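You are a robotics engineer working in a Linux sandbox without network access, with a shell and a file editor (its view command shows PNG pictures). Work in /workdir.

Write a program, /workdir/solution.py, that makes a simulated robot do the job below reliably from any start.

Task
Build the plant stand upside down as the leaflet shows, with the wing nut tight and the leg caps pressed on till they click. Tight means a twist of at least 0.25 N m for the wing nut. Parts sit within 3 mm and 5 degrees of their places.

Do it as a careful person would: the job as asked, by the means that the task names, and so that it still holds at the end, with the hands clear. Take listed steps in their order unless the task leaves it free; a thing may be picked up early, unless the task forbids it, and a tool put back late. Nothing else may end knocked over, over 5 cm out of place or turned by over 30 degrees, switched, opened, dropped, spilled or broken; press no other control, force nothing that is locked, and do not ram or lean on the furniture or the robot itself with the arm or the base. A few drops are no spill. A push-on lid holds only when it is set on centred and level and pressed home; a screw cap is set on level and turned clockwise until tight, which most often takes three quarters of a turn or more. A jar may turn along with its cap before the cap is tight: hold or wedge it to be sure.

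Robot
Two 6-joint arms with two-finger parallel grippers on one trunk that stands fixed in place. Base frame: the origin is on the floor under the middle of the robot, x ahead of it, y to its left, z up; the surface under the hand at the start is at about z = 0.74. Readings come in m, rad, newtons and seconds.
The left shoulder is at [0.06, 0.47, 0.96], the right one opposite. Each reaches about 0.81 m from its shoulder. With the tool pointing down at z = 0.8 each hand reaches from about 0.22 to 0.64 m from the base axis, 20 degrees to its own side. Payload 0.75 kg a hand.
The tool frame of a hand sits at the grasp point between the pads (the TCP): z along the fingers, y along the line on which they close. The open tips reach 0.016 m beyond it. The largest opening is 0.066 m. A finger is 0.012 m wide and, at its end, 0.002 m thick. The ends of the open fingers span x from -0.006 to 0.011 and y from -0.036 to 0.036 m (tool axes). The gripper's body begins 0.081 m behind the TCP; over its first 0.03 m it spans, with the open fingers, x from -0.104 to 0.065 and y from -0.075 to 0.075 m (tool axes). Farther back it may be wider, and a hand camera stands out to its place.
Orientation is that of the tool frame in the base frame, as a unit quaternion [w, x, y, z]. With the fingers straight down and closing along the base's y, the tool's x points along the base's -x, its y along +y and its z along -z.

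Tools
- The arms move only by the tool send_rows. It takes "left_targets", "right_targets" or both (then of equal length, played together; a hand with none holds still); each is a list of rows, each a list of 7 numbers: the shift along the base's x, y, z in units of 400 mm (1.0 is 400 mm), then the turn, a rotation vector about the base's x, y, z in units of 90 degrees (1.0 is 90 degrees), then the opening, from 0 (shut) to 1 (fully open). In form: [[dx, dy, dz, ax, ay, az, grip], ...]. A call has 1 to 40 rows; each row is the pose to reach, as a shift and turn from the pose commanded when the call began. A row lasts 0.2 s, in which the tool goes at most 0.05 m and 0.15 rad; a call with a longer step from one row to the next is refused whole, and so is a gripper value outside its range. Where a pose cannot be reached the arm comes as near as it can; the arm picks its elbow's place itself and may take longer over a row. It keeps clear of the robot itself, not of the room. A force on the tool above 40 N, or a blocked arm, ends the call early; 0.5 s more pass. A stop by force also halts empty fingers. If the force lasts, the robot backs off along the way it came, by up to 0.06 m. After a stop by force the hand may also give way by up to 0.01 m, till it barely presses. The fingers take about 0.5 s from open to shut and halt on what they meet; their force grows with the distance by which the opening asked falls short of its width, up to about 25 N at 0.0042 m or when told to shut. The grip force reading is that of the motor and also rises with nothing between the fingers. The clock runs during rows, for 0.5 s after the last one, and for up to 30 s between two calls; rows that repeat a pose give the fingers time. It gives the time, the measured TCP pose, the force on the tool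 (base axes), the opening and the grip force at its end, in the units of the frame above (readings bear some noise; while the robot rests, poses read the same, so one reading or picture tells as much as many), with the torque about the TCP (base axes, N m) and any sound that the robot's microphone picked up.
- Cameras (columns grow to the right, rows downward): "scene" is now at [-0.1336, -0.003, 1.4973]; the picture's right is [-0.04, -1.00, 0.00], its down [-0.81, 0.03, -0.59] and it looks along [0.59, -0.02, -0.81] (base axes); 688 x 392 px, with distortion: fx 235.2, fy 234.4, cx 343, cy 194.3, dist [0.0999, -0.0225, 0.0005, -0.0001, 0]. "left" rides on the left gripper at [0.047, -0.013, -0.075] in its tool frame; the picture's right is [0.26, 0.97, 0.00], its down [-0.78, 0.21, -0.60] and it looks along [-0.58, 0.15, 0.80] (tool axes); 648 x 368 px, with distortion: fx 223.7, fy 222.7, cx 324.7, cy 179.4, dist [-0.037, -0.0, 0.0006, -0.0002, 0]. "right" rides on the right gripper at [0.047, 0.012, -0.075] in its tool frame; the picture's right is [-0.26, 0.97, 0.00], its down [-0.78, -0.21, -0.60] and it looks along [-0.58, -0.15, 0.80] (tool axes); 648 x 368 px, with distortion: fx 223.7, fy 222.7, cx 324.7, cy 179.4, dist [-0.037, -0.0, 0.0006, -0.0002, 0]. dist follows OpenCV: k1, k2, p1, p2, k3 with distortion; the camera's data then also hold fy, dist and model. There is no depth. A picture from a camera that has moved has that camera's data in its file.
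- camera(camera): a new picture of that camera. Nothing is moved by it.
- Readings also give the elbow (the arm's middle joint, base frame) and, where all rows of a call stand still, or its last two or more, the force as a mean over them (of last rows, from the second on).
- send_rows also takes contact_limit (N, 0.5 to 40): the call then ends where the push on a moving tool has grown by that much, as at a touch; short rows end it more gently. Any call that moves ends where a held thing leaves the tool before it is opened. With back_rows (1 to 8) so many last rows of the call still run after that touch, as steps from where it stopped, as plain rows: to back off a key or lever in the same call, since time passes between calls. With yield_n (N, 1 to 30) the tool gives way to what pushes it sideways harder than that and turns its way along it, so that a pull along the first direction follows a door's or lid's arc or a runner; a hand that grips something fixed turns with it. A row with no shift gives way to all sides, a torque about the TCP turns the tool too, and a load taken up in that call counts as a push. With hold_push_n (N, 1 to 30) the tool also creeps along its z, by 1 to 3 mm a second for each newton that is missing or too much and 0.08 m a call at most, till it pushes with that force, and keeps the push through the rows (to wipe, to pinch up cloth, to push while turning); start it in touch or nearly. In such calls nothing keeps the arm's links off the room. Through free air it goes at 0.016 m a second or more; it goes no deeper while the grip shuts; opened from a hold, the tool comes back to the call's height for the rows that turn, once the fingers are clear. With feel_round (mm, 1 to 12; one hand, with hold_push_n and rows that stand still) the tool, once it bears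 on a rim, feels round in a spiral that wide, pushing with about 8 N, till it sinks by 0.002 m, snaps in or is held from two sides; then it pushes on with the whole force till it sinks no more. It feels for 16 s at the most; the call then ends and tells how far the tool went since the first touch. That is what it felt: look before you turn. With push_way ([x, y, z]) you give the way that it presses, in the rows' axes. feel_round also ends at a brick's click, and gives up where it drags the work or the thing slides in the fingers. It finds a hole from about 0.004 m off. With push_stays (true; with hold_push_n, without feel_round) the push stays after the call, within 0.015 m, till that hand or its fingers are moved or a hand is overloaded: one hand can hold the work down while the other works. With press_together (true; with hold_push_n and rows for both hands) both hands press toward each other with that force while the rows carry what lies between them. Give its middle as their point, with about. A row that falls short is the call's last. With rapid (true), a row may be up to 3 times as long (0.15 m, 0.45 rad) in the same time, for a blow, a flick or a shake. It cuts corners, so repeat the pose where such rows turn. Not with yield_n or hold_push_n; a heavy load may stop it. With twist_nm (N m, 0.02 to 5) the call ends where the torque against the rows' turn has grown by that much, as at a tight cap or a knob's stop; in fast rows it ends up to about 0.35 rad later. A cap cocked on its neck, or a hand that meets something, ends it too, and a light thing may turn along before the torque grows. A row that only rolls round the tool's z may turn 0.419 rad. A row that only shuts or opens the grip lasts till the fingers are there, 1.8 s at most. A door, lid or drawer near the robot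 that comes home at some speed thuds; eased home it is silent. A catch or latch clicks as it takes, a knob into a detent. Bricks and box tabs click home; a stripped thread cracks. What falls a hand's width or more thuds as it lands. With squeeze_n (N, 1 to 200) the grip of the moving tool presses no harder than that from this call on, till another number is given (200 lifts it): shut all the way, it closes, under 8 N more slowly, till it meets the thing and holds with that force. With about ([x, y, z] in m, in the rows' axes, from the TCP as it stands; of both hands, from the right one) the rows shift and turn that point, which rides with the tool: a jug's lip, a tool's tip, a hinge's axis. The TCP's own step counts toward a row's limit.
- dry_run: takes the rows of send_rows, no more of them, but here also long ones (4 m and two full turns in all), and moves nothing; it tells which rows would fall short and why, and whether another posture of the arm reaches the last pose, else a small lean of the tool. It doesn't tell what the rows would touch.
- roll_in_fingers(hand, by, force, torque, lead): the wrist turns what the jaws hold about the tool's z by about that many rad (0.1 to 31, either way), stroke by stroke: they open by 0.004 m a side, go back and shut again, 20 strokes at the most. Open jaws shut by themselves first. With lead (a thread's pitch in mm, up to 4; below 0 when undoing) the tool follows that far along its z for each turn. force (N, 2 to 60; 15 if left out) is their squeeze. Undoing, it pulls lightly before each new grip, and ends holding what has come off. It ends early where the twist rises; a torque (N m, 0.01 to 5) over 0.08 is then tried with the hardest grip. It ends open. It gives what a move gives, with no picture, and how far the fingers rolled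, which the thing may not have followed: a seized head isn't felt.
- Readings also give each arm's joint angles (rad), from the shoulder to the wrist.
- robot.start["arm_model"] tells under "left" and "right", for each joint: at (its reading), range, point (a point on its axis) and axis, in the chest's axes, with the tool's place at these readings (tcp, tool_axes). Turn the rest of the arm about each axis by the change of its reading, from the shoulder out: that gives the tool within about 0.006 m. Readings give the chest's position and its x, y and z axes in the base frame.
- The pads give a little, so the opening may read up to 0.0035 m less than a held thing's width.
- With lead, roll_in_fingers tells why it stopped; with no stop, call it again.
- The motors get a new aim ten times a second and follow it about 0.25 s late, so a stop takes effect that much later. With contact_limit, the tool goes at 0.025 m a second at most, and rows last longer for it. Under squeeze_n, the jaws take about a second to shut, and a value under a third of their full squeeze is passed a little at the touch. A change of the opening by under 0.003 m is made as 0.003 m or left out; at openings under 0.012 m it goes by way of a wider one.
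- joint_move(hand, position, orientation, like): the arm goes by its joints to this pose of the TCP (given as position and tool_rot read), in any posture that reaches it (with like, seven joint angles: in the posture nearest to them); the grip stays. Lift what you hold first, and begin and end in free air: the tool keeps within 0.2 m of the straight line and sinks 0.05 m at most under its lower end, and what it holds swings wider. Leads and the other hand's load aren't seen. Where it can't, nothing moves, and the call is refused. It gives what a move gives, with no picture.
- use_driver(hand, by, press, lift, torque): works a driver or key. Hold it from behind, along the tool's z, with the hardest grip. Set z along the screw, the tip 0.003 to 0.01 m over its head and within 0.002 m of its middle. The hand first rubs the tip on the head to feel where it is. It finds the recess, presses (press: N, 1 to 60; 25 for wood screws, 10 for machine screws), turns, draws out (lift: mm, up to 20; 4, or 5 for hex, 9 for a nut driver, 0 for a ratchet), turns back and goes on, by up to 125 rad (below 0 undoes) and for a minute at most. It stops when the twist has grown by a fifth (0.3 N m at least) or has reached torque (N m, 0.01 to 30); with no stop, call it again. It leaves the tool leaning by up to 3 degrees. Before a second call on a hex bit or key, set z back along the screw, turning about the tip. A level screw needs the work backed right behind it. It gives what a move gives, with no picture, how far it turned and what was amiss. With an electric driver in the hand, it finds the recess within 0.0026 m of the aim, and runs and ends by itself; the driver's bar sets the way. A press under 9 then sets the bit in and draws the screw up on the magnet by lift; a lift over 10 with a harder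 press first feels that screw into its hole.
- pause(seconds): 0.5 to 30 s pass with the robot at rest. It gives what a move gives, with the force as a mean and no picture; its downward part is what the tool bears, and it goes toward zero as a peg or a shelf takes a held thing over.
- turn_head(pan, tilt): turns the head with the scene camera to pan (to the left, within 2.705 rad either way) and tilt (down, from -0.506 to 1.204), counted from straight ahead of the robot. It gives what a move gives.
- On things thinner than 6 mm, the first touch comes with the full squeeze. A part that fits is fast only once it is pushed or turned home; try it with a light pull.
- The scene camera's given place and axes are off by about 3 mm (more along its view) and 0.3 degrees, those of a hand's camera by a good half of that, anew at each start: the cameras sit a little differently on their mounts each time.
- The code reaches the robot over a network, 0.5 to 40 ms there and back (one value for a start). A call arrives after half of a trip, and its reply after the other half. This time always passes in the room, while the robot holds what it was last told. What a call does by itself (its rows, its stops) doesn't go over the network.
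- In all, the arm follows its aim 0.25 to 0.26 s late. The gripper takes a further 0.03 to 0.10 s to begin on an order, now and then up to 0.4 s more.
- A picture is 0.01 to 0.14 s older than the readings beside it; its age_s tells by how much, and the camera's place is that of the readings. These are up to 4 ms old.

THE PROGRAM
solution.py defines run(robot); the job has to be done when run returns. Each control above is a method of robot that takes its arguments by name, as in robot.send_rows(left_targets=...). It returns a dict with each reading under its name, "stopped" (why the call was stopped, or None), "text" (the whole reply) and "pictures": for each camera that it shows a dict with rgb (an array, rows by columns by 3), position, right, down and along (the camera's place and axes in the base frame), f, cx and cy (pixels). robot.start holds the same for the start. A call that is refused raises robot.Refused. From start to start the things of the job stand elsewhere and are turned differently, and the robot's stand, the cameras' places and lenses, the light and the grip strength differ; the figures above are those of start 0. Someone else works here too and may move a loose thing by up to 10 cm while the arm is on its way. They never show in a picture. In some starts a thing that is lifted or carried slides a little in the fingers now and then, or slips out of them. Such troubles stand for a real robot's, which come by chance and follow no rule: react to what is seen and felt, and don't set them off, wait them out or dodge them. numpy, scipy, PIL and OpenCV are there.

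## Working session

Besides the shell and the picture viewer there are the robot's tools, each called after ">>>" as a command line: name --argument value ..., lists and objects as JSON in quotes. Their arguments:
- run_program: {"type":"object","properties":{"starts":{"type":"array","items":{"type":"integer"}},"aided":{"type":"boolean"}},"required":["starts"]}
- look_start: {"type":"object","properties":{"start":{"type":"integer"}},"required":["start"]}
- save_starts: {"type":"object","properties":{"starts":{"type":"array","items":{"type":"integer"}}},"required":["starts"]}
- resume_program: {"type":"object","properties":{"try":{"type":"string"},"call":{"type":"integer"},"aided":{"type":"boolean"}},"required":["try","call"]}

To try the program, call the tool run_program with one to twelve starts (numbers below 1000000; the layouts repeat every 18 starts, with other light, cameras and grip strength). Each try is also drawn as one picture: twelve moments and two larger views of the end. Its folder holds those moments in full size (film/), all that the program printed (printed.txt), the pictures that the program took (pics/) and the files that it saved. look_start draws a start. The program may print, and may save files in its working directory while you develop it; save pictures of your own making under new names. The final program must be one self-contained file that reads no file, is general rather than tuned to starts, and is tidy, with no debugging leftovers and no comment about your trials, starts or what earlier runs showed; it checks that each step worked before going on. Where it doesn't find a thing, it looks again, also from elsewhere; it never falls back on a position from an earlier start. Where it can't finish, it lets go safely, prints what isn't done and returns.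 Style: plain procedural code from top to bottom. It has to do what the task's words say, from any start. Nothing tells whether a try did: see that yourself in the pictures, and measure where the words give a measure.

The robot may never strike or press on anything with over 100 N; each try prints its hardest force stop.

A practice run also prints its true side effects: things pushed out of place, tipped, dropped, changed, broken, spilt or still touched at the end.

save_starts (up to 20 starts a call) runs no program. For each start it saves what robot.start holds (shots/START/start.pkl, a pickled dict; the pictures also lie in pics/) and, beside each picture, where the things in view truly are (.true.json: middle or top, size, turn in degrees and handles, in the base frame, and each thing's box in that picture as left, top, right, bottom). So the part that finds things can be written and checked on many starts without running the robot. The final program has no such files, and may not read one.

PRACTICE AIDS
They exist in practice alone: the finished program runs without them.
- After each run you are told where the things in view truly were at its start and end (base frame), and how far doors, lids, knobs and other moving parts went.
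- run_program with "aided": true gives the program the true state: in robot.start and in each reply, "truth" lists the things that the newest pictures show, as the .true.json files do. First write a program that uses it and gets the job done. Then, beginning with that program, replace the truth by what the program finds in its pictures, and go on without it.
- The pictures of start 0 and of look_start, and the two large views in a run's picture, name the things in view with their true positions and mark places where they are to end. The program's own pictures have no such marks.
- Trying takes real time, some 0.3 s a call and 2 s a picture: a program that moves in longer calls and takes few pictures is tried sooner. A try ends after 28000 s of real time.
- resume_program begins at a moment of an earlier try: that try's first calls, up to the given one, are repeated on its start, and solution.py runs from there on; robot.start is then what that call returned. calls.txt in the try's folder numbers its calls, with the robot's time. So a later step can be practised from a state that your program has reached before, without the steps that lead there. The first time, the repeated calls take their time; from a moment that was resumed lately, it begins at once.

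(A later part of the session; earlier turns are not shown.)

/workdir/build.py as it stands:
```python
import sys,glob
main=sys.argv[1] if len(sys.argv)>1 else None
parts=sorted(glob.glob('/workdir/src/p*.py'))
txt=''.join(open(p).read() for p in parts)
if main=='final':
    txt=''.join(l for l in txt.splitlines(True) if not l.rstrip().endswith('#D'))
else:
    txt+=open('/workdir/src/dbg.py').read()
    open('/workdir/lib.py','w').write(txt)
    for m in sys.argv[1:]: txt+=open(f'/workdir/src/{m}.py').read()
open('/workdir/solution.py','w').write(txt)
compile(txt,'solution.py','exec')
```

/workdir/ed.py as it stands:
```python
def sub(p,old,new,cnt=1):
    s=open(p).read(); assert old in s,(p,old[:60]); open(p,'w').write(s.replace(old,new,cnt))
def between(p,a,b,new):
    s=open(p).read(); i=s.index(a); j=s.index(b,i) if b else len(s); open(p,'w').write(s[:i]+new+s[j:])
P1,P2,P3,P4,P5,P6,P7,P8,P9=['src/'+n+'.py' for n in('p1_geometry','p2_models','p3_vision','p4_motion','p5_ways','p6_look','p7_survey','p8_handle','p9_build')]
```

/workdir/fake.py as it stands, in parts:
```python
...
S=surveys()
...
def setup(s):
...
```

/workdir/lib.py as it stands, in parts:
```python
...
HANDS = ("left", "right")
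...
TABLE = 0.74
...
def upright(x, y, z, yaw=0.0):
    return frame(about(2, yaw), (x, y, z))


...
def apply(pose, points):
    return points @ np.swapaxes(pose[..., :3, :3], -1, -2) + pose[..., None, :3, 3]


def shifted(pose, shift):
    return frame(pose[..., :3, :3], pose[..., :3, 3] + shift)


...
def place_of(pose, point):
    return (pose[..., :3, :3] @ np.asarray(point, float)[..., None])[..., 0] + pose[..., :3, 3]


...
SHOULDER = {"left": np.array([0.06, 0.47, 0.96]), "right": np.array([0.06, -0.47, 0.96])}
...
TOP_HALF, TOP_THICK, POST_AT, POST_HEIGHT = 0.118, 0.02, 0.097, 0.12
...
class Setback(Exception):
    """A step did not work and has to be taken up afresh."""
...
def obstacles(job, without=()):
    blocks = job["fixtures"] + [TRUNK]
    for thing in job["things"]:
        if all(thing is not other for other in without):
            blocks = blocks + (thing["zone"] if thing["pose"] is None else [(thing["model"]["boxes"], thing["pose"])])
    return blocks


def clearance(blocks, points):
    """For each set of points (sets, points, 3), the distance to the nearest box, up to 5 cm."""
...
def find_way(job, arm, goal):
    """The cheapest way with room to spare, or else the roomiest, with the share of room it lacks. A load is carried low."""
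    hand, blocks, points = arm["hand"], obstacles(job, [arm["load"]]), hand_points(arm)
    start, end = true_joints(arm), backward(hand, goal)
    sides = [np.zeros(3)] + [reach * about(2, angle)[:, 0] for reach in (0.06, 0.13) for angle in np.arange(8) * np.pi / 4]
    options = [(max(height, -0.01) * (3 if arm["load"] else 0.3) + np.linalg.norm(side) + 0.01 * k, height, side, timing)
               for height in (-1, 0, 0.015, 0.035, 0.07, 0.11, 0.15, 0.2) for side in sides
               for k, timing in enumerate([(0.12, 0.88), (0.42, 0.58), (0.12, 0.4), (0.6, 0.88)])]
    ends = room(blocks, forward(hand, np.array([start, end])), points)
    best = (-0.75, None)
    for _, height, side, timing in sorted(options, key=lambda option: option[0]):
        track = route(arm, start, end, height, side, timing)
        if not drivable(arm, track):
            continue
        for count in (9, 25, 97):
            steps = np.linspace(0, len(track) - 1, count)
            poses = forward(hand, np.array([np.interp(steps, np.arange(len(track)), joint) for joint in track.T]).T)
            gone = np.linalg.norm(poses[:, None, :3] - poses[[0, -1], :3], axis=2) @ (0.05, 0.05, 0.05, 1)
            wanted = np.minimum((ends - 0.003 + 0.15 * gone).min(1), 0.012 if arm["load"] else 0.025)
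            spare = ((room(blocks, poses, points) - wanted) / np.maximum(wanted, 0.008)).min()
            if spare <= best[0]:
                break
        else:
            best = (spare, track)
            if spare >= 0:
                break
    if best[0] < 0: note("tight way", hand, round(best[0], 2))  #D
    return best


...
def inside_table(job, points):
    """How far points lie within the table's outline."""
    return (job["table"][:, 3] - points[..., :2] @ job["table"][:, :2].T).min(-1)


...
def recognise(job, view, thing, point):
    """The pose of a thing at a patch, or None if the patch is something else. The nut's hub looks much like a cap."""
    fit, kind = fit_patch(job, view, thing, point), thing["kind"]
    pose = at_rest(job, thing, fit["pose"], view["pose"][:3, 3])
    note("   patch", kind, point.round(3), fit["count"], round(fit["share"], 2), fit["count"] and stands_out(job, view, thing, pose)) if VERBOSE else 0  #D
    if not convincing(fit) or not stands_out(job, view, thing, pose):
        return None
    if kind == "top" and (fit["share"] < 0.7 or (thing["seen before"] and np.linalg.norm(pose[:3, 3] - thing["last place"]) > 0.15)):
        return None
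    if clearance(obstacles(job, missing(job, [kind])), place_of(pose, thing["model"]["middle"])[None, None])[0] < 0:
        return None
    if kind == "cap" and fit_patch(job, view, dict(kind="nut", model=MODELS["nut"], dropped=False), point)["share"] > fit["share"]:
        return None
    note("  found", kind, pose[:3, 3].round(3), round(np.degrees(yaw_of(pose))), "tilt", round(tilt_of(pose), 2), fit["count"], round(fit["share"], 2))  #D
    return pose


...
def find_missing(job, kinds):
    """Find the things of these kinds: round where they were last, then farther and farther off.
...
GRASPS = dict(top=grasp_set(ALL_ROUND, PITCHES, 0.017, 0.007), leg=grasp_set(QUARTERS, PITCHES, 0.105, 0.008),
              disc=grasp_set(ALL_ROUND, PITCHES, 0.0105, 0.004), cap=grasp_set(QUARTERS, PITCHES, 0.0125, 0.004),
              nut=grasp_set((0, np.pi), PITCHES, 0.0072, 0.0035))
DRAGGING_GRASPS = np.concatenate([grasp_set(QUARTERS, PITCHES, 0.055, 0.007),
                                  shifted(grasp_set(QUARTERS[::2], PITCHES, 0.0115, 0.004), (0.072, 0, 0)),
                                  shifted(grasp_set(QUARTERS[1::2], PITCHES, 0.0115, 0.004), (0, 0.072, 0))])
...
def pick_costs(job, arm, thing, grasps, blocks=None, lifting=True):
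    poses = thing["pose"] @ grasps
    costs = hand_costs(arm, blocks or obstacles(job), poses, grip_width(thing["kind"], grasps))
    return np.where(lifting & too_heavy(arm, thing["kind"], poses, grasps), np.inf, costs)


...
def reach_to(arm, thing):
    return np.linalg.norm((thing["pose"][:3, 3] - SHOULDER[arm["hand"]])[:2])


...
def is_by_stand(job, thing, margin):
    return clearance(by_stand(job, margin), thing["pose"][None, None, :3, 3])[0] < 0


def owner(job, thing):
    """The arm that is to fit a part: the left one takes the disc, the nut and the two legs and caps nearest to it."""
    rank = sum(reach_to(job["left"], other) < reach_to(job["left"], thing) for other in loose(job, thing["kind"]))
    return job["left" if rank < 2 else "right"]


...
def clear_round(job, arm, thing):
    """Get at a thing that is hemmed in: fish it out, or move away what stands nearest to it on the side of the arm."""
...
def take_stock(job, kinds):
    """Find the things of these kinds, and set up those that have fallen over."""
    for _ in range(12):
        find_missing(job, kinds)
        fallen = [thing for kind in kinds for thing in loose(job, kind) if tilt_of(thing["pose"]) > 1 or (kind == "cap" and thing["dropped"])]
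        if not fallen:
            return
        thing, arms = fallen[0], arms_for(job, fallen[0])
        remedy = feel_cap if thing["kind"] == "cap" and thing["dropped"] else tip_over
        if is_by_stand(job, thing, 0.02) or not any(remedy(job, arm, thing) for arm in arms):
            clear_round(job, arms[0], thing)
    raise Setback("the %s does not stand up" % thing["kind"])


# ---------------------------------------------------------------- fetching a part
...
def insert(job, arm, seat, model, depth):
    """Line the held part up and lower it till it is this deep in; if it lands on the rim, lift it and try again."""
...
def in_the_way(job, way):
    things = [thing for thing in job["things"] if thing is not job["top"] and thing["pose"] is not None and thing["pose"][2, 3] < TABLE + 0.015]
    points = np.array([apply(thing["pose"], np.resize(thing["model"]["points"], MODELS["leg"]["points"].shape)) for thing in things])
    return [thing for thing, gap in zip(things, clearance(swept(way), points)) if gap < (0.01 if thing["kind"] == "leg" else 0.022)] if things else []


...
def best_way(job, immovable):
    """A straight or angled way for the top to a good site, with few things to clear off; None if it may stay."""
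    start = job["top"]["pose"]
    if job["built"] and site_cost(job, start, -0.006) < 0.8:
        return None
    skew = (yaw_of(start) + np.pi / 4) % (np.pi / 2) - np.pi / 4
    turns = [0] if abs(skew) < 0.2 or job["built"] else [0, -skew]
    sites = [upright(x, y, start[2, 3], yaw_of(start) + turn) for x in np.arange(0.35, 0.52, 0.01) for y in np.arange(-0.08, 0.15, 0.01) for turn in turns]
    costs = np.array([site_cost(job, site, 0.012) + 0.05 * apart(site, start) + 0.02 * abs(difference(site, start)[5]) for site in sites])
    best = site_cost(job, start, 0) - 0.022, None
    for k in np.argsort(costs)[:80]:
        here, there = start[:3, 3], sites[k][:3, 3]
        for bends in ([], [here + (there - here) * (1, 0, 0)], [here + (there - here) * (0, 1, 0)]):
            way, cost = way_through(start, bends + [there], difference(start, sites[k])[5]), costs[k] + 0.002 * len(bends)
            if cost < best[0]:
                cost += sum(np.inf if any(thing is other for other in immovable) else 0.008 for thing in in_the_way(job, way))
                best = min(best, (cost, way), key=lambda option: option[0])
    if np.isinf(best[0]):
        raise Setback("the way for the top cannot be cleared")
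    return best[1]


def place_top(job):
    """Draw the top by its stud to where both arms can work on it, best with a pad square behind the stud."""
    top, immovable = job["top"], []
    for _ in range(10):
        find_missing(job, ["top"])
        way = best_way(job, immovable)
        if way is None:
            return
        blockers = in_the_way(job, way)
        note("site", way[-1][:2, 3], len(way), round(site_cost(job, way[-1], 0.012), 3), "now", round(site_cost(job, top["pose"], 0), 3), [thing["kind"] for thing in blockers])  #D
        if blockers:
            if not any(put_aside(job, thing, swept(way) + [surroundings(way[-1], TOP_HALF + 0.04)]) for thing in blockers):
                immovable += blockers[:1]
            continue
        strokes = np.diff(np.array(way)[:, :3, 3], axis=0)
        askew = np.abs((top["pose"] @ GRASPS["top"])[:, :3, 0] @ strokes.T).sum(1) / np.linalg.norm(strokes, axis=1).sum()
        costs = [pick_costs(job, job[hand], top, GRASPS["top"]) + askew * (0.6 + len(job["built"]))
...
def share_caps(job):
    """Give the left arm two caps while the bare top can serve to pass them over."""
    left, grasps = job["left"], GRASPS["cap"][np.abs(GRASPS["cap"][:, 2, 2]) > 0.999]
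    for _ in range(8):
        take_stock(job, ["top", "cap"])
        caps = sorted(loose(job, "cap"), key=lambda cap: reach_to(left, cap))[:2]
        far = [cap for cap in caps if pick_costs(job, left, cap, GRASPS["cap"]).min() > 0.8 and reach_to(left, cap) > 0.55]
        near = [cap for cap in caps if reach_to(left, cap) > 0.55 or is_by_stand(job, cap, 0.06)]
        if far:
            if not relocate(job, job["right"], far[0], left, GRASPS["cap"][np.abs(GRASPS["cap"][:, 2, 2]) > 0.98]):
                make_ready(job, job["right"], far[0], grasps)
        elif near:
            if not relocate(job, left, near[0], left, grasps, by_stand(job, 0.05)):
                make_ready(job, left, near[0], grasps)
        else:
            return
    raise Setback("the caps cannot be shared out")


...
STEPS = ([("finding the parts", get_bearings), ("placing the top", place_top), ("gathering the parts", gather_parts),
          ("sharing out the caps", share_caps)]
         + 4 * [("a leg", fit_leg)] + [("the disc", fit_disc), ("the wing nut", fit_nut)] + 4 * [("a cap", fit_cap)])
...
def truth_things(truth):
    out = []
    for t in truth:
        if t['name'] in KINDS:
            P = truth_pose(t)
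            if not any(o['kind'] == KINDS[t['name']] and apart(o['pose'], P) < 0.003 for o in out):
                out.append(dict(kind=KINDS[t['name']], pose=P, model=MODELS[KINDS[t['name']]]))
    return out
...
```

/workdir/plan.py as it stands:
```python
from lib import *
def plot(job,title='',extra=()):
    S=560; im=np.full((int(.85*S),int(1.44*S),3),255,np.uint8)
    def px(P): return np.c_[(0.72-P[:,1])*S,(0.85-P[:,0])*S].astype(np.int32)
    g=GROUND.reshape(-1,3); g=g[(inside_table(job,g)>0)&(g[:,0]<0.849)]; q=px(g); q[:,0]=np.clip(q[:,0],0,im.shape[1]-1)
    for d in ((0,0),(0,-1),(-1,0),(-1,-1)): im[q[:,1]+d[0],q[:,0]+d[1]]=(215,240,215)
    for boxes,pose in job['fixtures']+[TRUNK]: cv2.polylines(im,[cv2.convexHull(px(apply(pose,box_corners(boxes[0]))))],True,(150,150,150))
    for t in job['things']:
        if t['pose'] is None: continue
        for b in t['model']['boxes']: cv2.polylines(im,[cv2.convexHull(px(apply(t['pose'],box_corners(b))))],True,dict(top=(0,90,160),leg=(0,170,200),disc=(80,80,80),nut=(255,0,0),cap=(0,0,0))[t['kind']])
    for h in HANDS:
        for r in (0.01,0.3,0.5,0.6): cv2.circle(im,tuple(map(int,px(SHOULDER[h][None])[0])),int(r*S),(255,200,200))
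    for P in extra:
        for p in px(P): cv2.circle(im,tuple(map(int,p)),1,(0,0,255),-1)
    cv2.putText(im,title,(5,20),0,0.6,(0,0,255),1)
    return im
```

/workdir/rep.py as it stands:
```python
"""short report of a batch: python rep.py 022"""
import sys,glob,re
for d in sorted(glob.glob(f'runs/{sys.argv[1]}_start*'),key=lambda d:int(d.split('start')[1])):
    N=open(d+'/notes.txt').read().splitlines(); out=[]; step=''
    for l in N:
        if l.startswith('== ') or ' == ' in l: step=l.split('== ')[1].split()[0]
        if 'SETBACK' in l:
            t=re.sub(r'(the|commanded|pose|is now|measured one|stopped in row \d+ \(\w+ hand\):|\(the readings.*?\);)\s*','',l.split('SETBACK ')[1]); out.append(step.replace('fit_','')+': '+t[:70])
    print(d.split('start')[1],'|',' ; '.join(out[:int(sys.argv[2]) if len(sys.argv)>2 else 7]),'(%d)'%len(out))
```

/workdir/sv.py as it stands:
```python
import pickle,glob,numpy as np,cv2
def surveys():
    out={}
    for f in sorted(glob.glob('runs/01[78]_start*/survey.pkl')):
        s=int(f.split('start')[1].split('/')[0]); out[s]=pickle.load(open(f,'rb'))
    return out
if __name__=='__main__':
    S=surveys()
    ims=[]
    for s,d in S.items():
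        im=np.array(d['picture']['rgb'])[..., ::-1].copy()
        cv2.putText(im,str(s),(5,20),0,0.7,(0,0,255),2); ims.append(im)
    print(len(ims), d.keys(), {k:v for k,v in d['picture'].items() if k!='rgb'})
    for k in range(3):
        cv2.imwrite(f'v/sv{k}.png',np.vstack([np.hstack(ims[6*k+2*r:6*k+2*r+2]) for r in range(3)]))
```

```bash
cd /workdir && cp -r src old/src_032 && python rep.py 032 | cut -c1-250; python build.py final && wc solution.py && python - <<'E'
import ast,re,collections
src=open('solution.py').read(); tree=ast.parse(src)
names=[]
for n in tree.body:
    if isinstance(n,(ast.FunctionDef,ast.ClassDef)): names.append(n.name)
    elif isinstance(n,ast.Assign):
        for t in n.targets:
            names+=[x.id for x in ast.walk(t) if isinstance(x,ast.Name)]
loads=collections.Counter(x.id for x in ast.walk(tree) if isinstance(x,ast.Name) and isinstance(x.ctx,ast.Load))
print('unused',[n for n in names if not loads[n]]); print('dups',[n for n,c in collections.Counter(names).items() if c>1])
import builtins
for f in [n for n in tree.body if isinstance(n,ast.FunctionDef)]:
    st={x.id for x in ast.walk(f) if isinstance(x,ast.Name) and isinstance(x.ctx,ast.Store)}|{a.arg for x in ast.walk(f) if isinstance(x,ast.arguments) for a in x.args}|{x.name for x in ast.walk(f) if isinstance(x,(ast.FunctionDef,ast.ExceptHandler)) and x is not f and x.name}
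    ld={x.id for x in ast.walk(f) if isinstance(x,ast.Name) and isinstance(x.ctx,ast.Load)}
    u=st-ld-{'_'}; un=ld-st-set(names)-set(dir(builtins))-{'np','cv2','Rotation'}
    if u or un: print(f.name,'unused',u,'undefined',un)
print(sorted([len(l) for l in src.splitlines()])[-12:], sum(len(l)>140 for l in src.splitlines()), sum(len(l)>120 for l in src.splitlines()))
E
sed -n 1,160p solution.py
```

```text
187 | place_top: left arm was stopped: held thing left tool; call 76 (1)
188 | leg: left arm was stopped: held thing left tool; call 281 ; nut: nut has slipped call 416 (2)
189 | disc: left arm was stopped: held thing left tool; call 381 (1)
192 |  (0)
195 | leg: leg is not where it was call 302 ; nut: left arm was stopped: held thing left tool; call 405 (2)
196 | place_top: top is not where it was call 67 (1)
197 | get_bearings: leg has been moved call 38 ; place_top: right arm was stopped: held thing left tool; call 168 ; share_caps: cap needs anor grasp call 309 (3)
198 | get_bearings: leg has been moved call 49 (1)
199 | place_top: right arm was stopped: held thing left tool; call 96 (1)
201 | get_bearings: leg has been moved call 47 ; nut: left arm was stopped: held thing left tool; call 418 (2)
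202 | nut: left arm was stopped: held thing left tool; call 429 (1)
203 | share_caps: cap has been moved call 133 ; leg: leg does not sit well in fingers call 360 (2)
  2353  14849 119985 solution.py
unused ['wrapped', 'run']
dups []
trust unused set() undefined {'spreads'}
take_charge unused {'refusal'} undefined set()
check_hold unused {'job'} undefined {'fits'}
roll unused {'setback'} undefined set()
[142, 143, 143, 144, 145, 147, 147, 150, 151, 155, 155, 159] 16 114
"""Build the plant stand upside down: four legs, clamp disc, wing nut, four leg caps.

The parts are found by fitting their edges to the pictures. The arms are soft and read
some degrees off, so each is first calibrated on the oak top, and every part is then
steered to its place by the camera of the hand that holds it.
Poses are 4 x 4 matrices; lengths are in metres and angles in radians.
"""
import cv2
import numpy as np
from scipy.spatial.transform import Rotation

HANDS = ("left", "right")
OTHER_HAND = {"left": "right", "right": "left"}
TABLE = 0.74
UP = np.array([0.0, 0.0, 1.0])


# ---------------------------------------------------------------- poses

def rotation(vector):
    return Rotation.from_rotvec(vector).as_matrix()


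def rotation_vector(matrix):
    return Rotation.from_matrix(matrix).as_rotvec()


def about(axis, angle):
    """Rotation about x, y or z (0, 1, 2); the angle may be an array."""
    angle = np.asarray(angle, float)
    i, j = (axis + 1) % 3, (axis + 2) % 3
    matrix = np.zeros(angle.shape + (3, 3))
    matrix[..., axis, axis] = 1
    matrix[..., i, i] = matrix[..., j, j] = np.cos(angle)
    matrix[..., j, i] = np.sin(angle)
    matrix[..., i, j] = -np.sin(angle)
    return matrix


def frame(matrix, position):
    matrix, position = np.asarray(matrix, float), np.asarray(position, float)
    pose = np.zeros(np.broadcast_shapes(matrix.shape[:-2], position.shape[:-1]) + (4, 4))
    pose[..., :3, :3], pose[..., :3, 3], pose[..., 3, 3] = matrix, position, 1
    return pose


def upright(x, y, z, yaw=0.0):
    return frame(about(2, yaw), (x, y, z))


def inverse(pose):
    return np.linalg.inv(pose)


def apply(pose, points):
    return points @ np.swapaxes(pose[..., :3, :3], -1, -2) + pose[..., None, :3, 3]


def shifted(pose, shift):
    return frame(pose[..., :3, :3], pose[..., :3, 3] + shift)


def nudged(pose, step):
    """The pose after a shift and a turn (six numbers) in its own axes."""
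    return pose @ frame(rotation(step[3:]), step[:3])


def difference(pose, other):
    """The shift and turn, in the pose's own axes, that lead to the other pose."""
    change = inverse(pose) @ other
    return np.r_[change[:3, 3], rotation_vector(change[:3, :3])]


def yaw_of(pose):
    return np.arctan2(pose[1, 0] - pose[0, 1], pose[0, 0] + pose[1, 1])


def tilt_of(pose):
    return np.arccos(np.clip(pose[2, 2], -1, 1))


def levelled(pose, height):
    return upright(pose[0, 3], pose[1, 3], height, yaw_of(pose))


def place_of(pose, point):
    return (pose[..., :3, :3] @ np.asarray(point, float)[..., None])[..., 0] + pose[..., :3, 3]


def turned(pose, yaw, point):
    """The pose after a turn about the vertical through one of its points."""
    pivot = place_of(pose, point)
    return shifted(upright(0, 0, 0, yaw) @ shifted(pose, -pivot), pivot)


def apart(pose, other):
    return np.linalg.norm(pose[:2, 3] - other[:2, 3])


def wrapped(angle, period=2 * np.pi):
    return (angle + period / 2) % period - period / 2


def pointing_down(yaw, pitch=0.0):
    """Tool axes with the fingers down, then pitched so that they point toward the yaw."""
    return about(2, yaw) @ about(1, -np.asarray(pitch)) @ np.diag([-1.0, 1.0, -1.0])


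# ---------------------------------------------------------------- arm kinematics

SHOULDER = {"left": np.array([0.06, 0.47, 0.96]), "right": np.array([0.06, -0.47, 0.96])}
JOINT_SIGNS = {"left": np.array([-1, 1, 1, -1, 1, -1]), "right": np.ones(6)}
UPPER_ARM, ELBOW_BEND = np.hypot(0.3, 0.05955), np.arctan2(0.05955, 0.3)
FOREARM, HAND_LENGTH = 0.3, 0.1997
JOINT_LOW = np.array([-2.2, -1.2, 0.55, -2.6, 0.2, -2.98])
JOINT_HIGH = np.array([2.2, 1.19, 2.9, 2.6, 2.15, 2.98])


def forward(hand, joints):
    """Tool pose for joint angles (last axis)."""
    q = np.moveaxis(joints, -1, 0)
    waist = about(2, q[0])
    fore = waist @ about(1, q[1] + q[2])
    axes = fore @ about(2, q[3]) @ about(1, q[4]) @ about(2, q[5])
    wrist = SHOULDER[hand] + UPPER_ARM * (waist @ about(1, q[1] + ELBOW_BEND))[..., 2] + FOREARM * fore[..., 2]
    return frame(axes, wrist + HAND_LENGTH * axes[..., 2])


def wrist_of(pose):
    return pose[..., :3, 3] - HAND_LENGTH * pose[..., :3, 2]


def backward(hand, pose):
    """Joint angles for a tool pose, elbow up; a pose too far away gives the stretched arm."""
    wrist = wrist_of(pose) - SHOULDER[hand]
    span = np.clip(np.linalg.norm(wrist, axis=-1), 0.05, UPPER_ARM + FOREARM - 1e-3)
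    waist = np.arctan2(wrist[..., 1], wrist[..., 0])
    slope = np.arctan2(np.hypot(wrist[..., 0], wrist[..., 1]), wrist[..., 2])
    upper = slope - np.arccos((UPPER_ARM ** 2 + span ** 2 - FOREARM ** 2) / (2 * UPPER_ARM * span))
    fore = slope + np.arccos((FOREARM ** 2 + span ** 2 - UPPER_ARM ** 2) / (2 * FOREARM * span))
    rest = np.swapaxes(about(2, waist) @ about(1, fore), -1, -2) @ pose[..., :3, :3]
    return np.stack([waist, upper - ELBOW_BEND, fore - upper + ELBOW_BEND,
                     np.arctan2(rest[..., 1, 2], rest[..., 0, 2]),
                     np.arccos(np.clip(rest[..., 2, 2], -1, 1)),
                     np.arctan2(rest[..., 2, 1], -rest[..., 2, 0])], -1)


def reachable(arm, poses, spare=0.0):
    """Whether the joints can take these tool poses with some radians to spare."""
    readings = backward(arm["hand"], poses) - arm["offsets"]
    return np.all((readings > JOINT_LOW + spare) & (readings < JOINT_HIGH - spare), axis=-1)


def varied(joints):
    """The joint angles, followed by six copies with one joint turned by 0.1 mrad."""
    return joints[..., None, :] + np.vstack([np.zeros(6), 1e-4 * np.eye(6)])


# ---------------------------------------------------------------- shapes of the parts
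# A model has edge points, convex solids that hide edges, and boxes to keep clear of.
```

```bash
cd /workdir && sed -n 140,210p src/p2_models.py
```

```text
    mouth = [straight_edge(turn @ (0.0085, -0.0085, 0), turn @ (0.0085, 0.0085, 0), 0.002) for turn in about(2, np.arange(4) * np.pi / 2)]
    edges = block_edges(0.0115, 0, CAP_HEIGHT, 0.002, 0.0002, 0.002) + mouth
    return make_model(edges, [box_solid(box)], [box], np.pi / 2, (0, 0, CAP_HEIGHT / 2))


def box_corners(box):
    return np.stack(np.meshgrid(box[:2], box[2:4], box[4:]), -1).reshape(-1, 3)


def placed_model(model, pose):
    """The model of a part in the frame of the stand."""
    axes, edges = pose[:3, :3].T, model["edges"]
    edges = np.c_[apply(pose, edges[:, :3]), edges[:, 3:6] @ axes, edges[:, 6], edges[:, 7:] @ axes]
    solids = [np.c_[planes[:, :3] @ axes, planes[:, 3] + planes[:, :3] @ axes @ pose[:3, 3]] for planes in model["solids"]]
    corners = [apply(pose, box_corners(box)) for box in model["boxes"]]
    return dict(model, edges=edges, solids=solids, boxes=[tuple(np.c_[box.min(0), box.max(0)].ravel()) for box in corners])


def joined_model(model, part):
    return dict(model, edges=np.vstack([model["edges"], part["edges"]]), solids=model["solids"] + part["solids"],
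                boxes=model["boxes"] + part["boxes"])


def lying(kind, axis, angle):
    """The pose of a part tipped about its x or y, with its lowest point at height zero."""
    axes = about(axis, angle)
    return frame(axes, -UP * (MODELS[kind]["edges"][:, :3] @ axes[2]).min() * (angle != 0))


MODELS = dict(top=top_model(), leg=leg_model(), disc=disc_model(), nut=nut_model(), cap=cap_model())
RESTS = dict(top=[np.eye(4)], leg=[np.eye(4)] + [lying("leg", axis, angle) for axis in (0, 1) for angle in (-0.2, 0.2)],
             disc=[np.eye(4), lying("disc", 0, 0.2)], nut=[np.eye(4), lying("nut", 0, 1.9)],
             cap=[np.eye(4), lying("cap", 0, np.pi / 2), lying("cap", 0, np.pi)])
SEATS = [upright(0, 0, 0, k * np.pi / 2) @ upright(-POST_AT, -POST_AT, 0) for k in range(4)]


# ---------------------------------------------------------------- shape of the gripper, in the tool frame

TIP = np.array([0.004, 0.0, 0.016])
CAMERA_MOUNT = {"left": frame(rotation([-0.5436, -0.4175, 1.2641]), (0.047, -0.0124, -0.0757)),
                "right": frame(rotation([-0.4472, -0.5823, 1.7594]), (0.047, 0.0126, -0.0758))}
FULL_OPENING = 0.066
FINGER_BLADE = np.array([(0.0092, 0, 0.016), (-0.0012, 0, 0.016), (0.0215, 0.0267, -0.0456), (-0.0276, 0.0069, -0.0669),
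                         (-0.0276, 0.0272, -0.0669), (0.0201, 0.004, -0.0493)])
FINGER_KNUCKLE = np.array([(0.0201 + 0.0078 * np.cos(a), y, -0.0493 + 0.0078 * np.sin(a))
                           for a in np.radians(np.arange(0, 360, 30)) for y in (0.004, 0.0262)]
                          + [(-0.0276, 0.0069, -0.0669), (0.013, 0.0272, -0.0779)])
BODY_POINTS = np.vstack([box_points((-0.053, 0.068, -0.078, 0.078, -0.13, -0.08), (0.0135, 0.0135, 0.025)),
                         box_points((-0.107, -0.065, -0.033, 0.033, -0.13, -0.08), (0.0135, 0.0135, 0.025)),
                         box_points((-0.035, 0.035, -0.035, 0.035, -0.23, -0.16), 0.035)])


def both_fingers(points, opening):
    one = np.array(points) + (0, opening / 2, 0)
    return one, one * (1, -1, 1)


def finger_model(opening):
    corners = [(0.0185, 0.02, -0.0302), (0.0092, 0, 0.016), (-0.0012, 0, 0.0159), (-0.0206, 0.0051, -0.04)]
    edges = [straight_edge(a, b, 0.002) for finger in both_fingers(corners, opening) for a, b in zip(finger, finger[1:])]
    return make_model(edges, [], [])


def gripper_points(opening):
    end = np.array([(-0.002, 0, 0.016), (-0.002, 0.002, 0.016), (0.01, 0, 0.016), (0.01, 0.002, 0.016)])
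    root = np.array([(-0.028, 0.007, -0.06), (-0.028, 0.03, -0.06), (0.028, 0.004, -0.06), (0.028, 0.03, -0.06)])
    finger = np.vstack([end + share * (root - end) for share in np.linspace(0, 1, 8)])
    finger = np.vstack([finger] + [finger[13::4] + share * (finger[15::4] - finger[13::4]) for share in (0.25, 0.5, 0.75)])
    return np.vstack(both_fingers(finger, opening) + (BODY_POINTS,))
```

```bash
cd /workdir && cat fake.py; python build.py xrun
```

```text
"""Planner check without the robot: perfect tracking and perfect sight."""
import sys,time,lib,traceback
from lib import *
from sv import surveys
from plan import plot
S=surveys()
class Robot:
    class Refused(Exception): pass
    def turn_head(self,**k): pass
def setup(s):
    d=S[s]; st=pickle.load(open(f'shots/{s%18}/start.pkl','rb'))
    robot=Robot(); robot.start=st
    lib.take_charge=lambda job,arm: arm.update(aim=arm['joints'])
    lib.note=lambda *a,**k: None
    job=begin(robot); v=make_view(d['picture']); find_table(job,v); find_fixtures(job,v)
    T=truth_things(d['start']+d['truth'])
    for t in job['things']:
        c=[u for u in T if u['kind']==t['kind']]
        if c: t['pose']=c[0]['pose']; T=[u for u in T if u is not c[0]]
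        else: t['pose']=upright(0.3,-0.5,0.74); print('missing',t['kind'])
    def follow(job,arm,track,pace=0,free=True):
        q=np.vstack([true_joints(arm),np.array(track)])
        if arm['load'] and arm['burden'][0]>0.3 and free:
            back=np.minimum(np.diff(q[:,1]),0)@overloaded(arm['hand'],q[:-1],arm['burden'])
            if back<-0.012: print('   HEAVY BACK',round(back,3))
        arm['joints']=q[-1].copy(); job['calls']+=1
        if not free and arm['load'] and arm['burden'][0]<-0.9: job['heard']+='snap'
    def set_opening(job,arm,o):
        arm['grip']=min(1,o/.066); arm['opening']=min(o,.066) if o else arm['width']-0.001
    lib.follow=follow; lib.set_opening=set_opening
    lib.hand_view=lambda job,arm: None; lib.watch=lambda *a: None; lib.scene_view=lambda *a,**k: None
    lib.see_again=lambda job,view,thing,model=None: thing['pose']
    lib.check_hold=lambda job,arm,view: True
    lib.inspect=lambda *a: np.zeros(6)
    lib.confirm=lambda job,arm,thing,seat,model=None: build_in(job,thing,seat)
    def nut(job):
        arm=job['left']; seats = upright(0, 0, NUT_SEAT, np.arange(48) * np.pi / 24)
        rolls = backward("left", (job["top"]["pose"] @ seats)[:, None] @ SCREWING_GRASPS)[..., 5]
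        seat = bring(job, arm, "nut", seats, SCREWING_GRASPS, np.abs(rolls + 2.7)); n=arm['load']; let_go(job,arm); build_in(job,n,seat)
    def note(*a,**k):
        if str(a[0]).strip() in KEEP: print(*a,**k)
    lib.note=note
    return job,nut
KEEP=('relocate','drag','SETBACK','site','bring','tight way')
if __name__=='__main__':
    for s in map(int,sys.argv[1:]):
        print('#',s); t0=time.time(); job,nut=setup(s)
        for name,step in STEPS[1:]:
            try: (nut if step is fit_nut else step)(job)
            except Setback as e: print('FAILED',name,e,[f.name for f in traceback.extract_tb(e.__traceback__)]); lib.NOTES[0]=1; pickle.dump({k:v for k,v in job.items() if k!='robot'},open(f'v/fail{s}.pkl','wb')); cv2.imwrite(f'v/fail{s}.png',plot(job,f'{s} {e}')); break
        print('time',round(time.time()-t0),'calls',job['calls'])
```

```bash
cd /workdir && cat > fake2.py <<'E'
"""Planner check on made-up layouts: each part takes the place (relative to the top) that such a part has in some layout, jittered."""
import fake,sys,lib,io,contextlib
from fake import *
LAY={s%18:truth_things(d['start']+d['truth']) for s,d in S.items()}
def mid(t): return place_of(t['pose'],t['model']['middle'])
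def shuffle(job,seed):
    r=np.random.default_rng(seed); top=job['top']
    base=top['pose'][:3,3].copy()
    for _ in range(200):
        top['pose']=upright(*(base+np.r_[r.uniform(-.025,.025),r.uniform(-.03,.03),0]),r.uniform(-.25,.25) if r.random()<.8 else r.uniform(-.8,.8))
        if clearance(job['fixtures'],apply(top['pose'],top['model']['points'])[None])[0]>0.02: break
    for t in job['things'][1:]: t['pose']=None
    for k,t in enumerate(job['things'][1:]):
        side=1 if t['kind'] in('disc','nut') or k<2 else -1
        for _ in range(3000):
            L=LAY[r.integers(18)]; T=[u for u in L if u['kind']=='top'][0]
            c=[u for u in L if u['kind']==t['kind'] and (mid(u)[1]-mid(T)[1])*side>-0.03]
            if not c: continue
            p=mid(c[r.integers(len(c))])-mid(T)*(0.6,1,0)+mid(top)*(0.6,1,0)+r.normal(0,0.02,3); P=upright(0,0,TABLE,r.uniform(-np.pi,np.pi))
            P=shifted(P,(p-place_of(P,t['model']['middle']))*(1,1,0)); pts=apply(P,t['model']['points'])
            sh=np.linalg.norm((p-SHOULDER['left' if side>0 else 'right'])[:2])
            if clearance(obstacles(job),pts[None])[0]>0.02 and inside_table(job,pts+(0.03,0,0)).min()>0.005 and 0.19<sh<0.68: t['pose']=P; break
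        else: return False
    return True
if __name__=='__main__':
    keys=sorted(S)
    for seed in range(int(sys.argv[1]),int(sys.argv[2])):
        t0=time.time(); buf=io.StringIO(); res='ok'
        with contextlib.redirect_stdout(buf):
            job,nut=setup(keys[seed%len(keys)])
            if not shuffle(job,seed): continue
            cv2.imwrite(f'v/lay{seed}.png',plot(job,str(seed)))
            for name,step in STEPS[1:]:
                try: (nut if step is fit_nut else step)(job)
                except Setback as e:
                    res='FAILED %s: %s %s'%(name,e,[f.name for f in traceback.extract_tb(e.__traceback__)][1:])
                    try: cv2.imwrite(f'v/fail{seed}.png',plot(job,f'{seed} {e}'))
                    except Exception: pass
                    break
                except Exception as e: res='CRASH '+traceback.format_exc()[-500:]; break
        open(f'v/lay{seed}.txt','w').write(buf.getvalue())
        print(seed,res,round(time.time()-t0),'s',job['calls'],'tight' if 'tight' in buf.getvalue() else '','HEAVY' if 'HEAVY' in buf.getvalue() else '',flush=True)
E
export OMP_NUM_THREADS=1; (timeout 560 python fake2.py 0 30 > v/f0.txt 2>&1 & timeout 560 python fake2.py 30 60 > v/f1.txt 2>&1; wait); cat v/f0.txt v/f1.txt | cut -c1-220
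```

```text
0 FAILED sharing out the caps: the caps cannot be shared out ['share_caps'] 23 s 139 tight 
1 ok 14 s 244  
2 ok 29 s 263 tight 
3 ok 25 s 241 tight 
4 ok 12 s 251  
5 ok 17 s 243  
6 ok 15 s 204  
7 ok 15 s 220  
8 ok 15 s 214  
9 ok 16 s 231  
10 ok 24 s 256 tight 
11 ok 16 s 237  
12 CRASH   sides = sorted(brightness(rim @ turn).mean(1).max() for turn in about(2, QUARTERS))
  File "/workdir/lib.py", line 1719, in <genexpr>
    sides = sorted(brightness(rim @ turn).mean(1).max() for turn in about(2, QUARTERS))
                   ~~~~~~~~~~^^^^^^^^^^^^
  File "/workdir/lib.py", line 1716, in brightness
    return sample(view["image"], project(view, apply(inverse(view["pose"]) @ lid, points))).mean(-1)
                  ~~~~^^^^^^^^^
TypeError: 'NoneType' object is not subscriptable
 6 s 68  
13 ok 19 s 232 tight 
14 FAILED sharing out the caps: the caps cannot be shared out ['share_caps'] 11 s 128  
15 ok 22 s 208 tight 
16 ok 13 s 215  
17 FAILED placing the top: the way for the top cannot be cleared ['place_top', 'best_way'] 2 s 10  
18 ok 15 s 237  
19 ok 12 s 230  
20 ok 20 s 242 tight 
21 ok 18 s 224 tight 
22 ok 27 s 250 tight 
23 ok 13 s 208  
24 ok 14 s 215  
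25 ok 14 s 215  
26 ok 18 s 230  
27 ok 21 s 233 tight 
28 ok 12 s 222  
29 ok 13 s 213  
30 ok 13 s 200  
31 FAILED sharing out the caps: the caps cannot be shared out ['share_caps'] 8 s 101  
32 ok 24 s 241 tight 
33 ok 15 s 237  
34 ok 15 s 222  
35 ok 17 s 264 tight 
36 ok 14 s 230  
37 CRASH   sides = sorted(brightness(rim @ turn).mean(1).max() for turn in about(2, QUARTERS))
  File "/workdir/lib.py", line 1719, in <genexpr>
    sides = sorted(brightness(rim @ turn).mean(1).max() for turn in about(2, QUARTERS))
                   ~~~~~~~~~~^^^^^^^^^^^^
  File "/workdir/lib.py", line 1716, in brightness
    return sample(view["image"], project(view, apply(inverse(view["pose"]) @ lid, points))).mean(-1)
                  ~~~~^^^^^^^^^
TypeError: 'NoneType' object is not subscriptable
 12 s 92 tight 
38 ok 15 s 250  
39 ok 20 s 246 tight 
40 FAILED placing the top: the way for the top cannot be cleared ['place_top', 'best_way'] 7 s 10  
41 CRASH   sides = sorted(brightness(rim @ turn).mean(1).max() for turn in about(2, QUARTERS))
  File "/workdir/lib.py", line 1719, in <genexpr>
    sides = sorted(brightness(rim @ turn).mean(1).max() for turn in about(2, QUARTERS))
                   ~~~~~~~~~~^^^^^^^^^^^^
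  File "/workdir/lib.py", line 1716, in brightness
    return sample(view["image"], project(view, apply(inverse(view["pose"]) @ lid, points))).mean(-1)
                  ~~~~^^^^^^^^^
TypeError: 'NoneType' object is not subscriptable
 6 s 57  
42 ok 22 s 240 tight 
43 ok 36 s 255 tight 
44 ok 17 s 235  
45 ok 21 s 260 tight 
46 ok 12 s 232  
47 ok 22 s 211 tight 
48 ok 19 s 212 tight 
49 ok 14 s 201  
50 ok 13 s 231  
51 ok 21 s 227 tight 
52 ok 14 s 208  
53 ok 13 s 216  
54 ok 25 s 258 tight 
55 ok 16 s 271  
56 ok 13 s 246  
57 ok 29 s 261 tight 
58 ok 12 s 233  
59 ok 14 s 199  
```

```bash
cd /workdir && for s in 0 14 31 17 40; do echo "# $s"; cut -c1-110 v/lay$s.txt | head -16; done; python - <<'E'
import cv2,numpy as np
ims=[cv2.imread(f'v/{n}.png') for n in ('fail0','fail14','fail31','fail17','fail40','lay0')]
h,w=ims[0].shape[:2]; print(h,w); ims=[cv2.resize(i,(700,int(700*h/w)),interpolation=cv2.INTER_AREA) for i in ims]
cv2.imwrite('v/a.png',np.vstack([np.hstack(ims[k:k+2]) for k in (0,2,4)]))
E
```

```text
# 0
site [ 0.35 -0.  ] 2 0.54 now inf ['leg']
 relocate left leg to [0.351 0.21  0.74 ]
site [ 0.35 -0.  ] 2 0.54 now inf []
 drag left leg to [0.416 0.173 0.74 ]
tight way left -0.07
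 relocate left nut to [0.4   0.372 0.74 ]
tight way left -0.04
 relocate right cap to [0.292 0.016 0.76 ]
 relocate right cap to [ 0.334 -0.058  0.76 ]
 relocate left cap to [0.288 0.344 0.74 ]
 relocate left cap to [0.568 0.204 0.74 ]
 relocate left cap to [0.568 0.204 0.74 ]
 relocate left cap to [0.568 0.204 0.74 ]
 relocate left cap to [0.568 0.204 0.74 ]
 relocate left cap to [0.568 0.204 0.74 ]
# 14
site [ 0.35 -0.03] 2 0.564 now inf ['leg']
 relocate left leg to [0.372 0.247 0.74 ]
site [ 0.35 -0.03] 2 0.564 now inf []
 relocate left leg to [0.427 0.19  0.74 ]
 relocate right cap to [0.324 0.024 0.76 ]
 relocate right cap to [ 0.404 -0.004  0.76 ]
 relocate left cap to [0.456 0.344 0.74 ]
 relocate left cap to [0.54  0.148 0.74 ]
 relocate left cap to [0.54  0.148 0.74 ]
 relocate left cap to [0.54  0.148 0.74 ]
 relocate left cap to [0.54  0.148 0.74 ]
 relocate left cap to [0.54  0.148 0.74 ]
# 31
site [0.35 0.01] 2 0.547 now inf []
 relocate right cap to [0.292 0.026 0.76 ]
 relocate right cap to [ 0.334 -0.048  0.76 ]
 relocate left cap to [0.344 0.428 0.74 ]
 relocate left cap to [0.568 0.204 0.74 ]
 relocate left cap to [0.568 0.204 0.74 ]
 relocate left cap to [0.568 0.204 0.74 ]
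 relocate left cap to [0.568 0.204 0.74 ]
 relocate left cap to [0.568 0.204 0.74 ]
# 17
site [0.36 0.01] 2 0.547 now inf ['leg', 'leg']
 relocate left leg to [0.32  0.333 0.74 ]
site [0.36 0.01] 2 0.547 now inf ['leg']
# 40
site [ 0.38 -0.  ] 8 0.56 now inf ['leg', 'leg']
 relocate left leg to [0.357 0.281 0.74 ]
site [ 0.38 -0.  ] 8 0.56 now inf ['leg']
476 806
```

View /workdir/v/a.png

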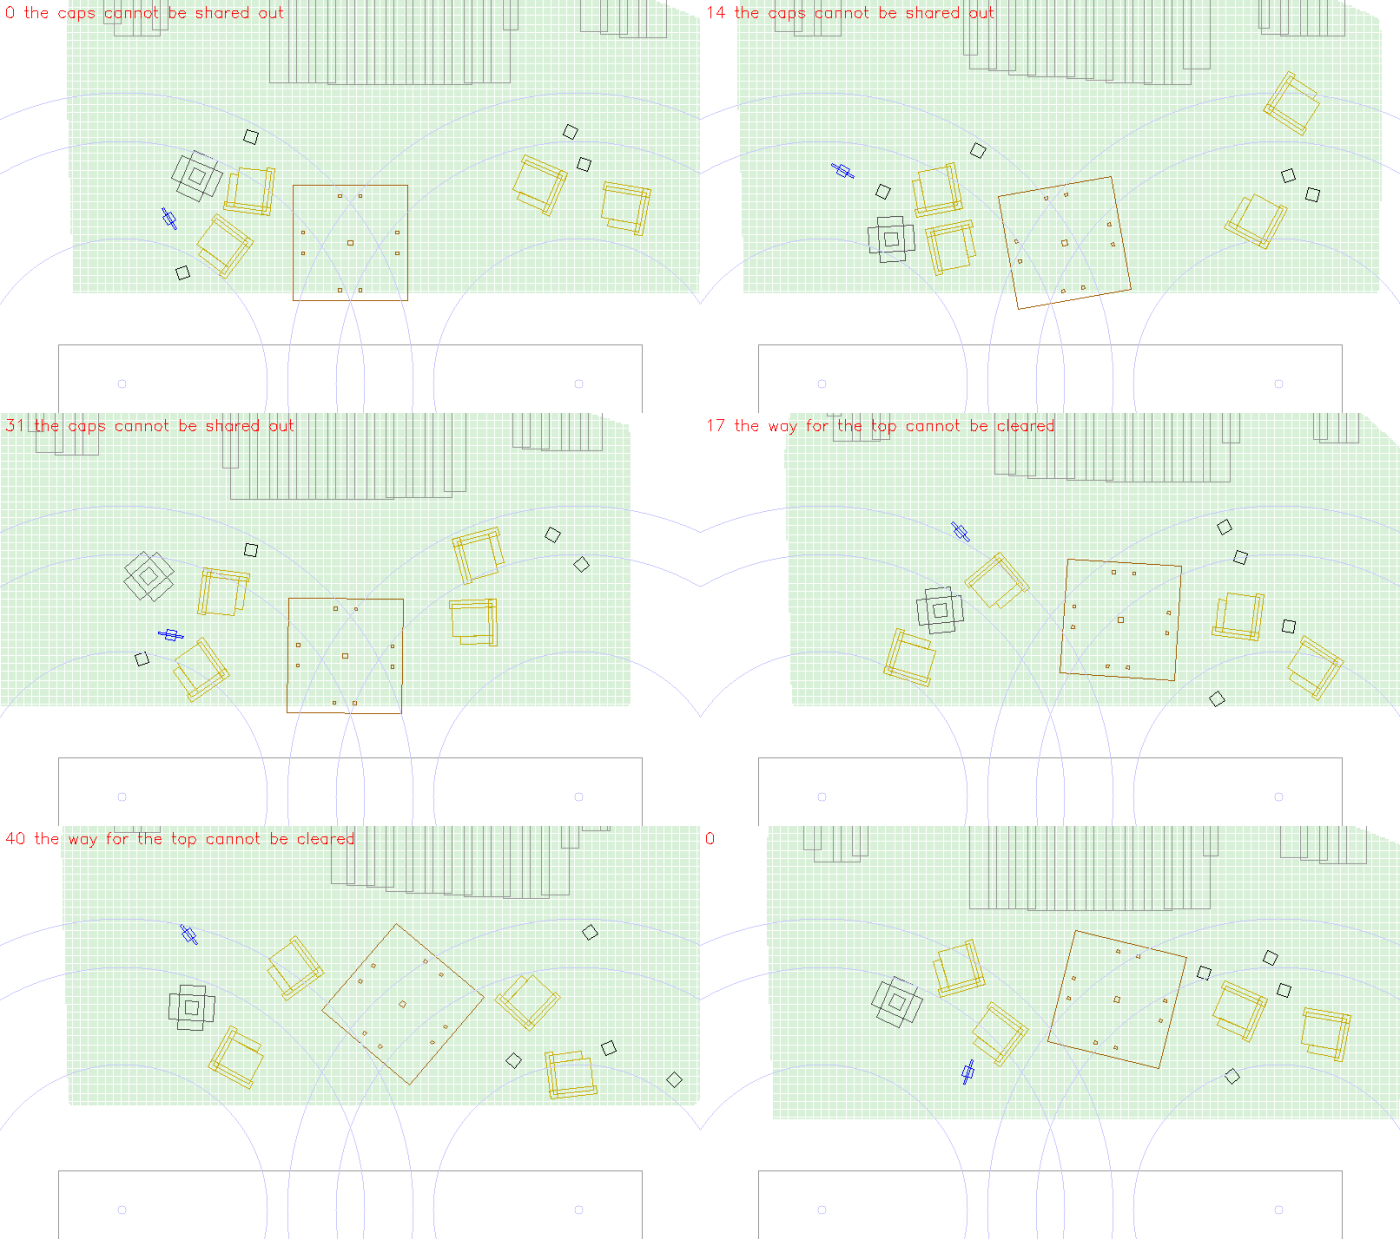

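```bash
cd /workdir && python - <<'E'
from ed import *
sub(P9,'''        near = [cap for cap in caps if reach_to(left, cap) > 0.55 or is_by_stand(job, cap, 0.06)]
''','''        beyond = job["top"]["pose"][1, 3] + TOP_HALF
        near = [cap for cap in caps if is_by_stand(job, cap, 0.06) or (reach_to(left, cap) > 0.55 and cap["pose"][1, 3] < beyond)]
''')
sub(P9,'''    """A straight or angled way for the top to a good site, with few things to clear off; None if it may stay."""''',
'''    """A straight or angled way for the top to a good site, with few things to clear off, and its cost. No way, if it may stay."""''')
sub(P9,'''        return None
    skew =''','''        return 0.0, None
    skew =''')
sub(P9,'''    if np.isinf(best[0]):
        raise Setback("the way for the top cannot be cleared")
    return best[1]
''','''    return best
''')
sub(P9,'''    for _ in range(10):
        find_missing(job, ["top"])
        way = best_way(job, immovable)
        if way is None:
            return
''','''    for _ in range(12):
        find_missing(job, ["top"])
        cost, way = best_way(job, immovable)
        if np.isinf(cost) and not immovable:
            raise Setback("there is no good place for the top")
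        if np.isinf(cost):
            clear_round(job, owner(job, immovable[0]), immovable[0])
            immovable = []
            continue
        if way is None:
            return
''')
E
python build.py xrun; sed -i "s/    lib.inspect=lambda \*a: np.zeros(6)/    lib.inspect=lambda *a: np.zeros(6); lib.mouth_is_up=lambda *a: False/" fake.py
export OMP_NUM_THREADS=1; (for s in 0 14 31 17; do python fake2.py $s $((s+1)); done > v/f0.txt 2>&1 & for s in 40 12 37 41; do python fake2.py $s $((s+1)); done > v/f1.txt 2>&1; wait); cat v/f0.txt v/f1.txt | cut -c1-220; for s in 17 40 12 37 41; do echo "# $s"; grep -v bring v/lay$s.txt | cut -c1-110 | head -12; done
```

```text
0 ok 27 s 252 tight 
14 ok 14 s 250  
31 ok 13 s 223  
17 ok 20 s 262 tight 
40 FAILED placing the top: the leg cannot be reached ['place_top', 'clear_round'] 6 s 10  
12 ok 17 s 249  
37 ok 21 s 281 tight 
41 ok 22 s 237 tight 
# 17
site [0.36 0.01] 2 0.547 now inf ['leg', 'leg']
 relocate left leg to [0.32  0.333 0.74 ]
site [0.36 0.01] 2 0.547 now inf ['leg']
 relocate left disc to [0.484 0.344 0.74 ]
site [0.36 0.01] 2 0.547 now inf ['leg']
 drag left leg to [0.495 0.265 0.74 ]
site [0.36 0.01] 2 0.547 now inf []
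tight way left -0.01
 relocate left nut to [0.596 0.316 0.74 ]
 relocate right cap to [ 0.315 -0.03   0.76 ]
 relocate right cap to [ 0.4   -0.035  0.76 ]
 relocate left cap to [0.4  0.4  0.74]
# 40
site [ 0.38 -0.  ] 8 0.56 now inf ['leg', 'leg']
 relocate left leg to [0.357 0.281 0.74 ]
site [ 0.38 -0.  ] 8 0.56 now inf ['leg']
# 12
site [0.39 0.04] 2 0.576 now 1.008 ['leg']
 relocate right leg to [ 0.33  -0.217  0.74 ]
site [0.39 0.04] 2 0.576 now 1.008 []
 relocate right cap to [0.335 0.065 0.76 ]
 relocate right leg to [ 0.509 -0.305  0.74 ]
 relocate right cap to [ 0.428 -0.3    0.74 ]
 relocate right cap to [ 0.365 -0.015  0.76 ]
 relocate left cap to [0.428 0.26  0.74 ]
 relocate left cap to [0.316 0.288 0.74 ]
# 37
site [ 0.37 -0.02] 3 0.569 now inf ['leg']
 relocate left leg to [0.335 0.239 0.74 ]
site [ 0.37 -0.02] 3 0.569 now inf []
 relocate left nut to [0.568 0.4   0.74 ]
 drag left leg to [0.511 0.255 0.74 ]
 relocate right cap to [0.323 0.018 0.76 ]
tight way right -0.29
 relocate right cap to [ 0.316 -0.44   0.74 ]
 relocate right cap to [ 0.332 -0.067  0.76 ]
 relocate left cap to [0.344 0.344 0.74 ]
 relocate left cap to [0.372 0.4   0.74 ]
# 41
site [ 0.37 -0.01] 2 0.568 now 0.898 ['leg']
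 relocate right leg to [ 0.452 -0.289  0.74 ]
site [ 0.37 -0.01] 2 0.568 now 0.898 []
 relocate right cap to [0.321 0.025 0.76 ]
 relocate right cap to [ 0.372 -0.496  0.74 ]
 relocate right cap to [ 0.335 -0.059  0.76 ]
 relocate left cap to [0.316 0.204 0.74 ]
 relocate left cap to [0.372 0.232 0.74 ]
tight way left -0.29
```

```bash
cd /workdir && cat > v/t4.py <<'E'
import sys; sys.path.insert(0,'.')
from fake2 import *
keys=sorted(S); job,nut=setup(keys[40%len(keys)]); shuffle(job,40)
try: place_top(job)
except Setback as e: print(e)
job,nut=setup(keys[40%len(keys)]); shuffle(job,40)
c,way=best_way(job,[]); B=in_the_way(job,way); print([(t['kind'],t['pose'][:2,3]) for t in B]); print(np.array(way)[:,:2,3].round(2).tolist())
for t in B:
    for h in HANDS:
        print(h,round(reach_to(job[h],t),3),pick_costs(job,job[h],t,GRASPS['leg']).min(),pick_costs(job,job[h],t,DRAGGING_GRASPS,lifting=False).min())
E
python v/t4.py
```

```text
site [ 0.38 -0.  ] 8 0.56 now inf ['leg', 'leg']
 relocate left leg to [0.357 0.281 0.74 ]
site [ 0.38 -0.  ] 8 0.56 now inf ['leg']
the leg cannot be reached
[('leg', array([0.5493, 0.065 ])), ('leg', array([0.355, 0.213]))]
[[0.48, -0.11], [0.38, -0.0], [0.43, -0.0], [0.38, -0.0], [0.43, -0.0], [0.38, -0.0], [0.43, -0.0], [0.38, -0.0]]
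left 0.635 inf 0.4648466869893628
right 0.725 inf 1.0865968037700873
left 0.391 0.2511782419074916 0.2511782419074916
right 0.744 inf 1.1447023892954322
```

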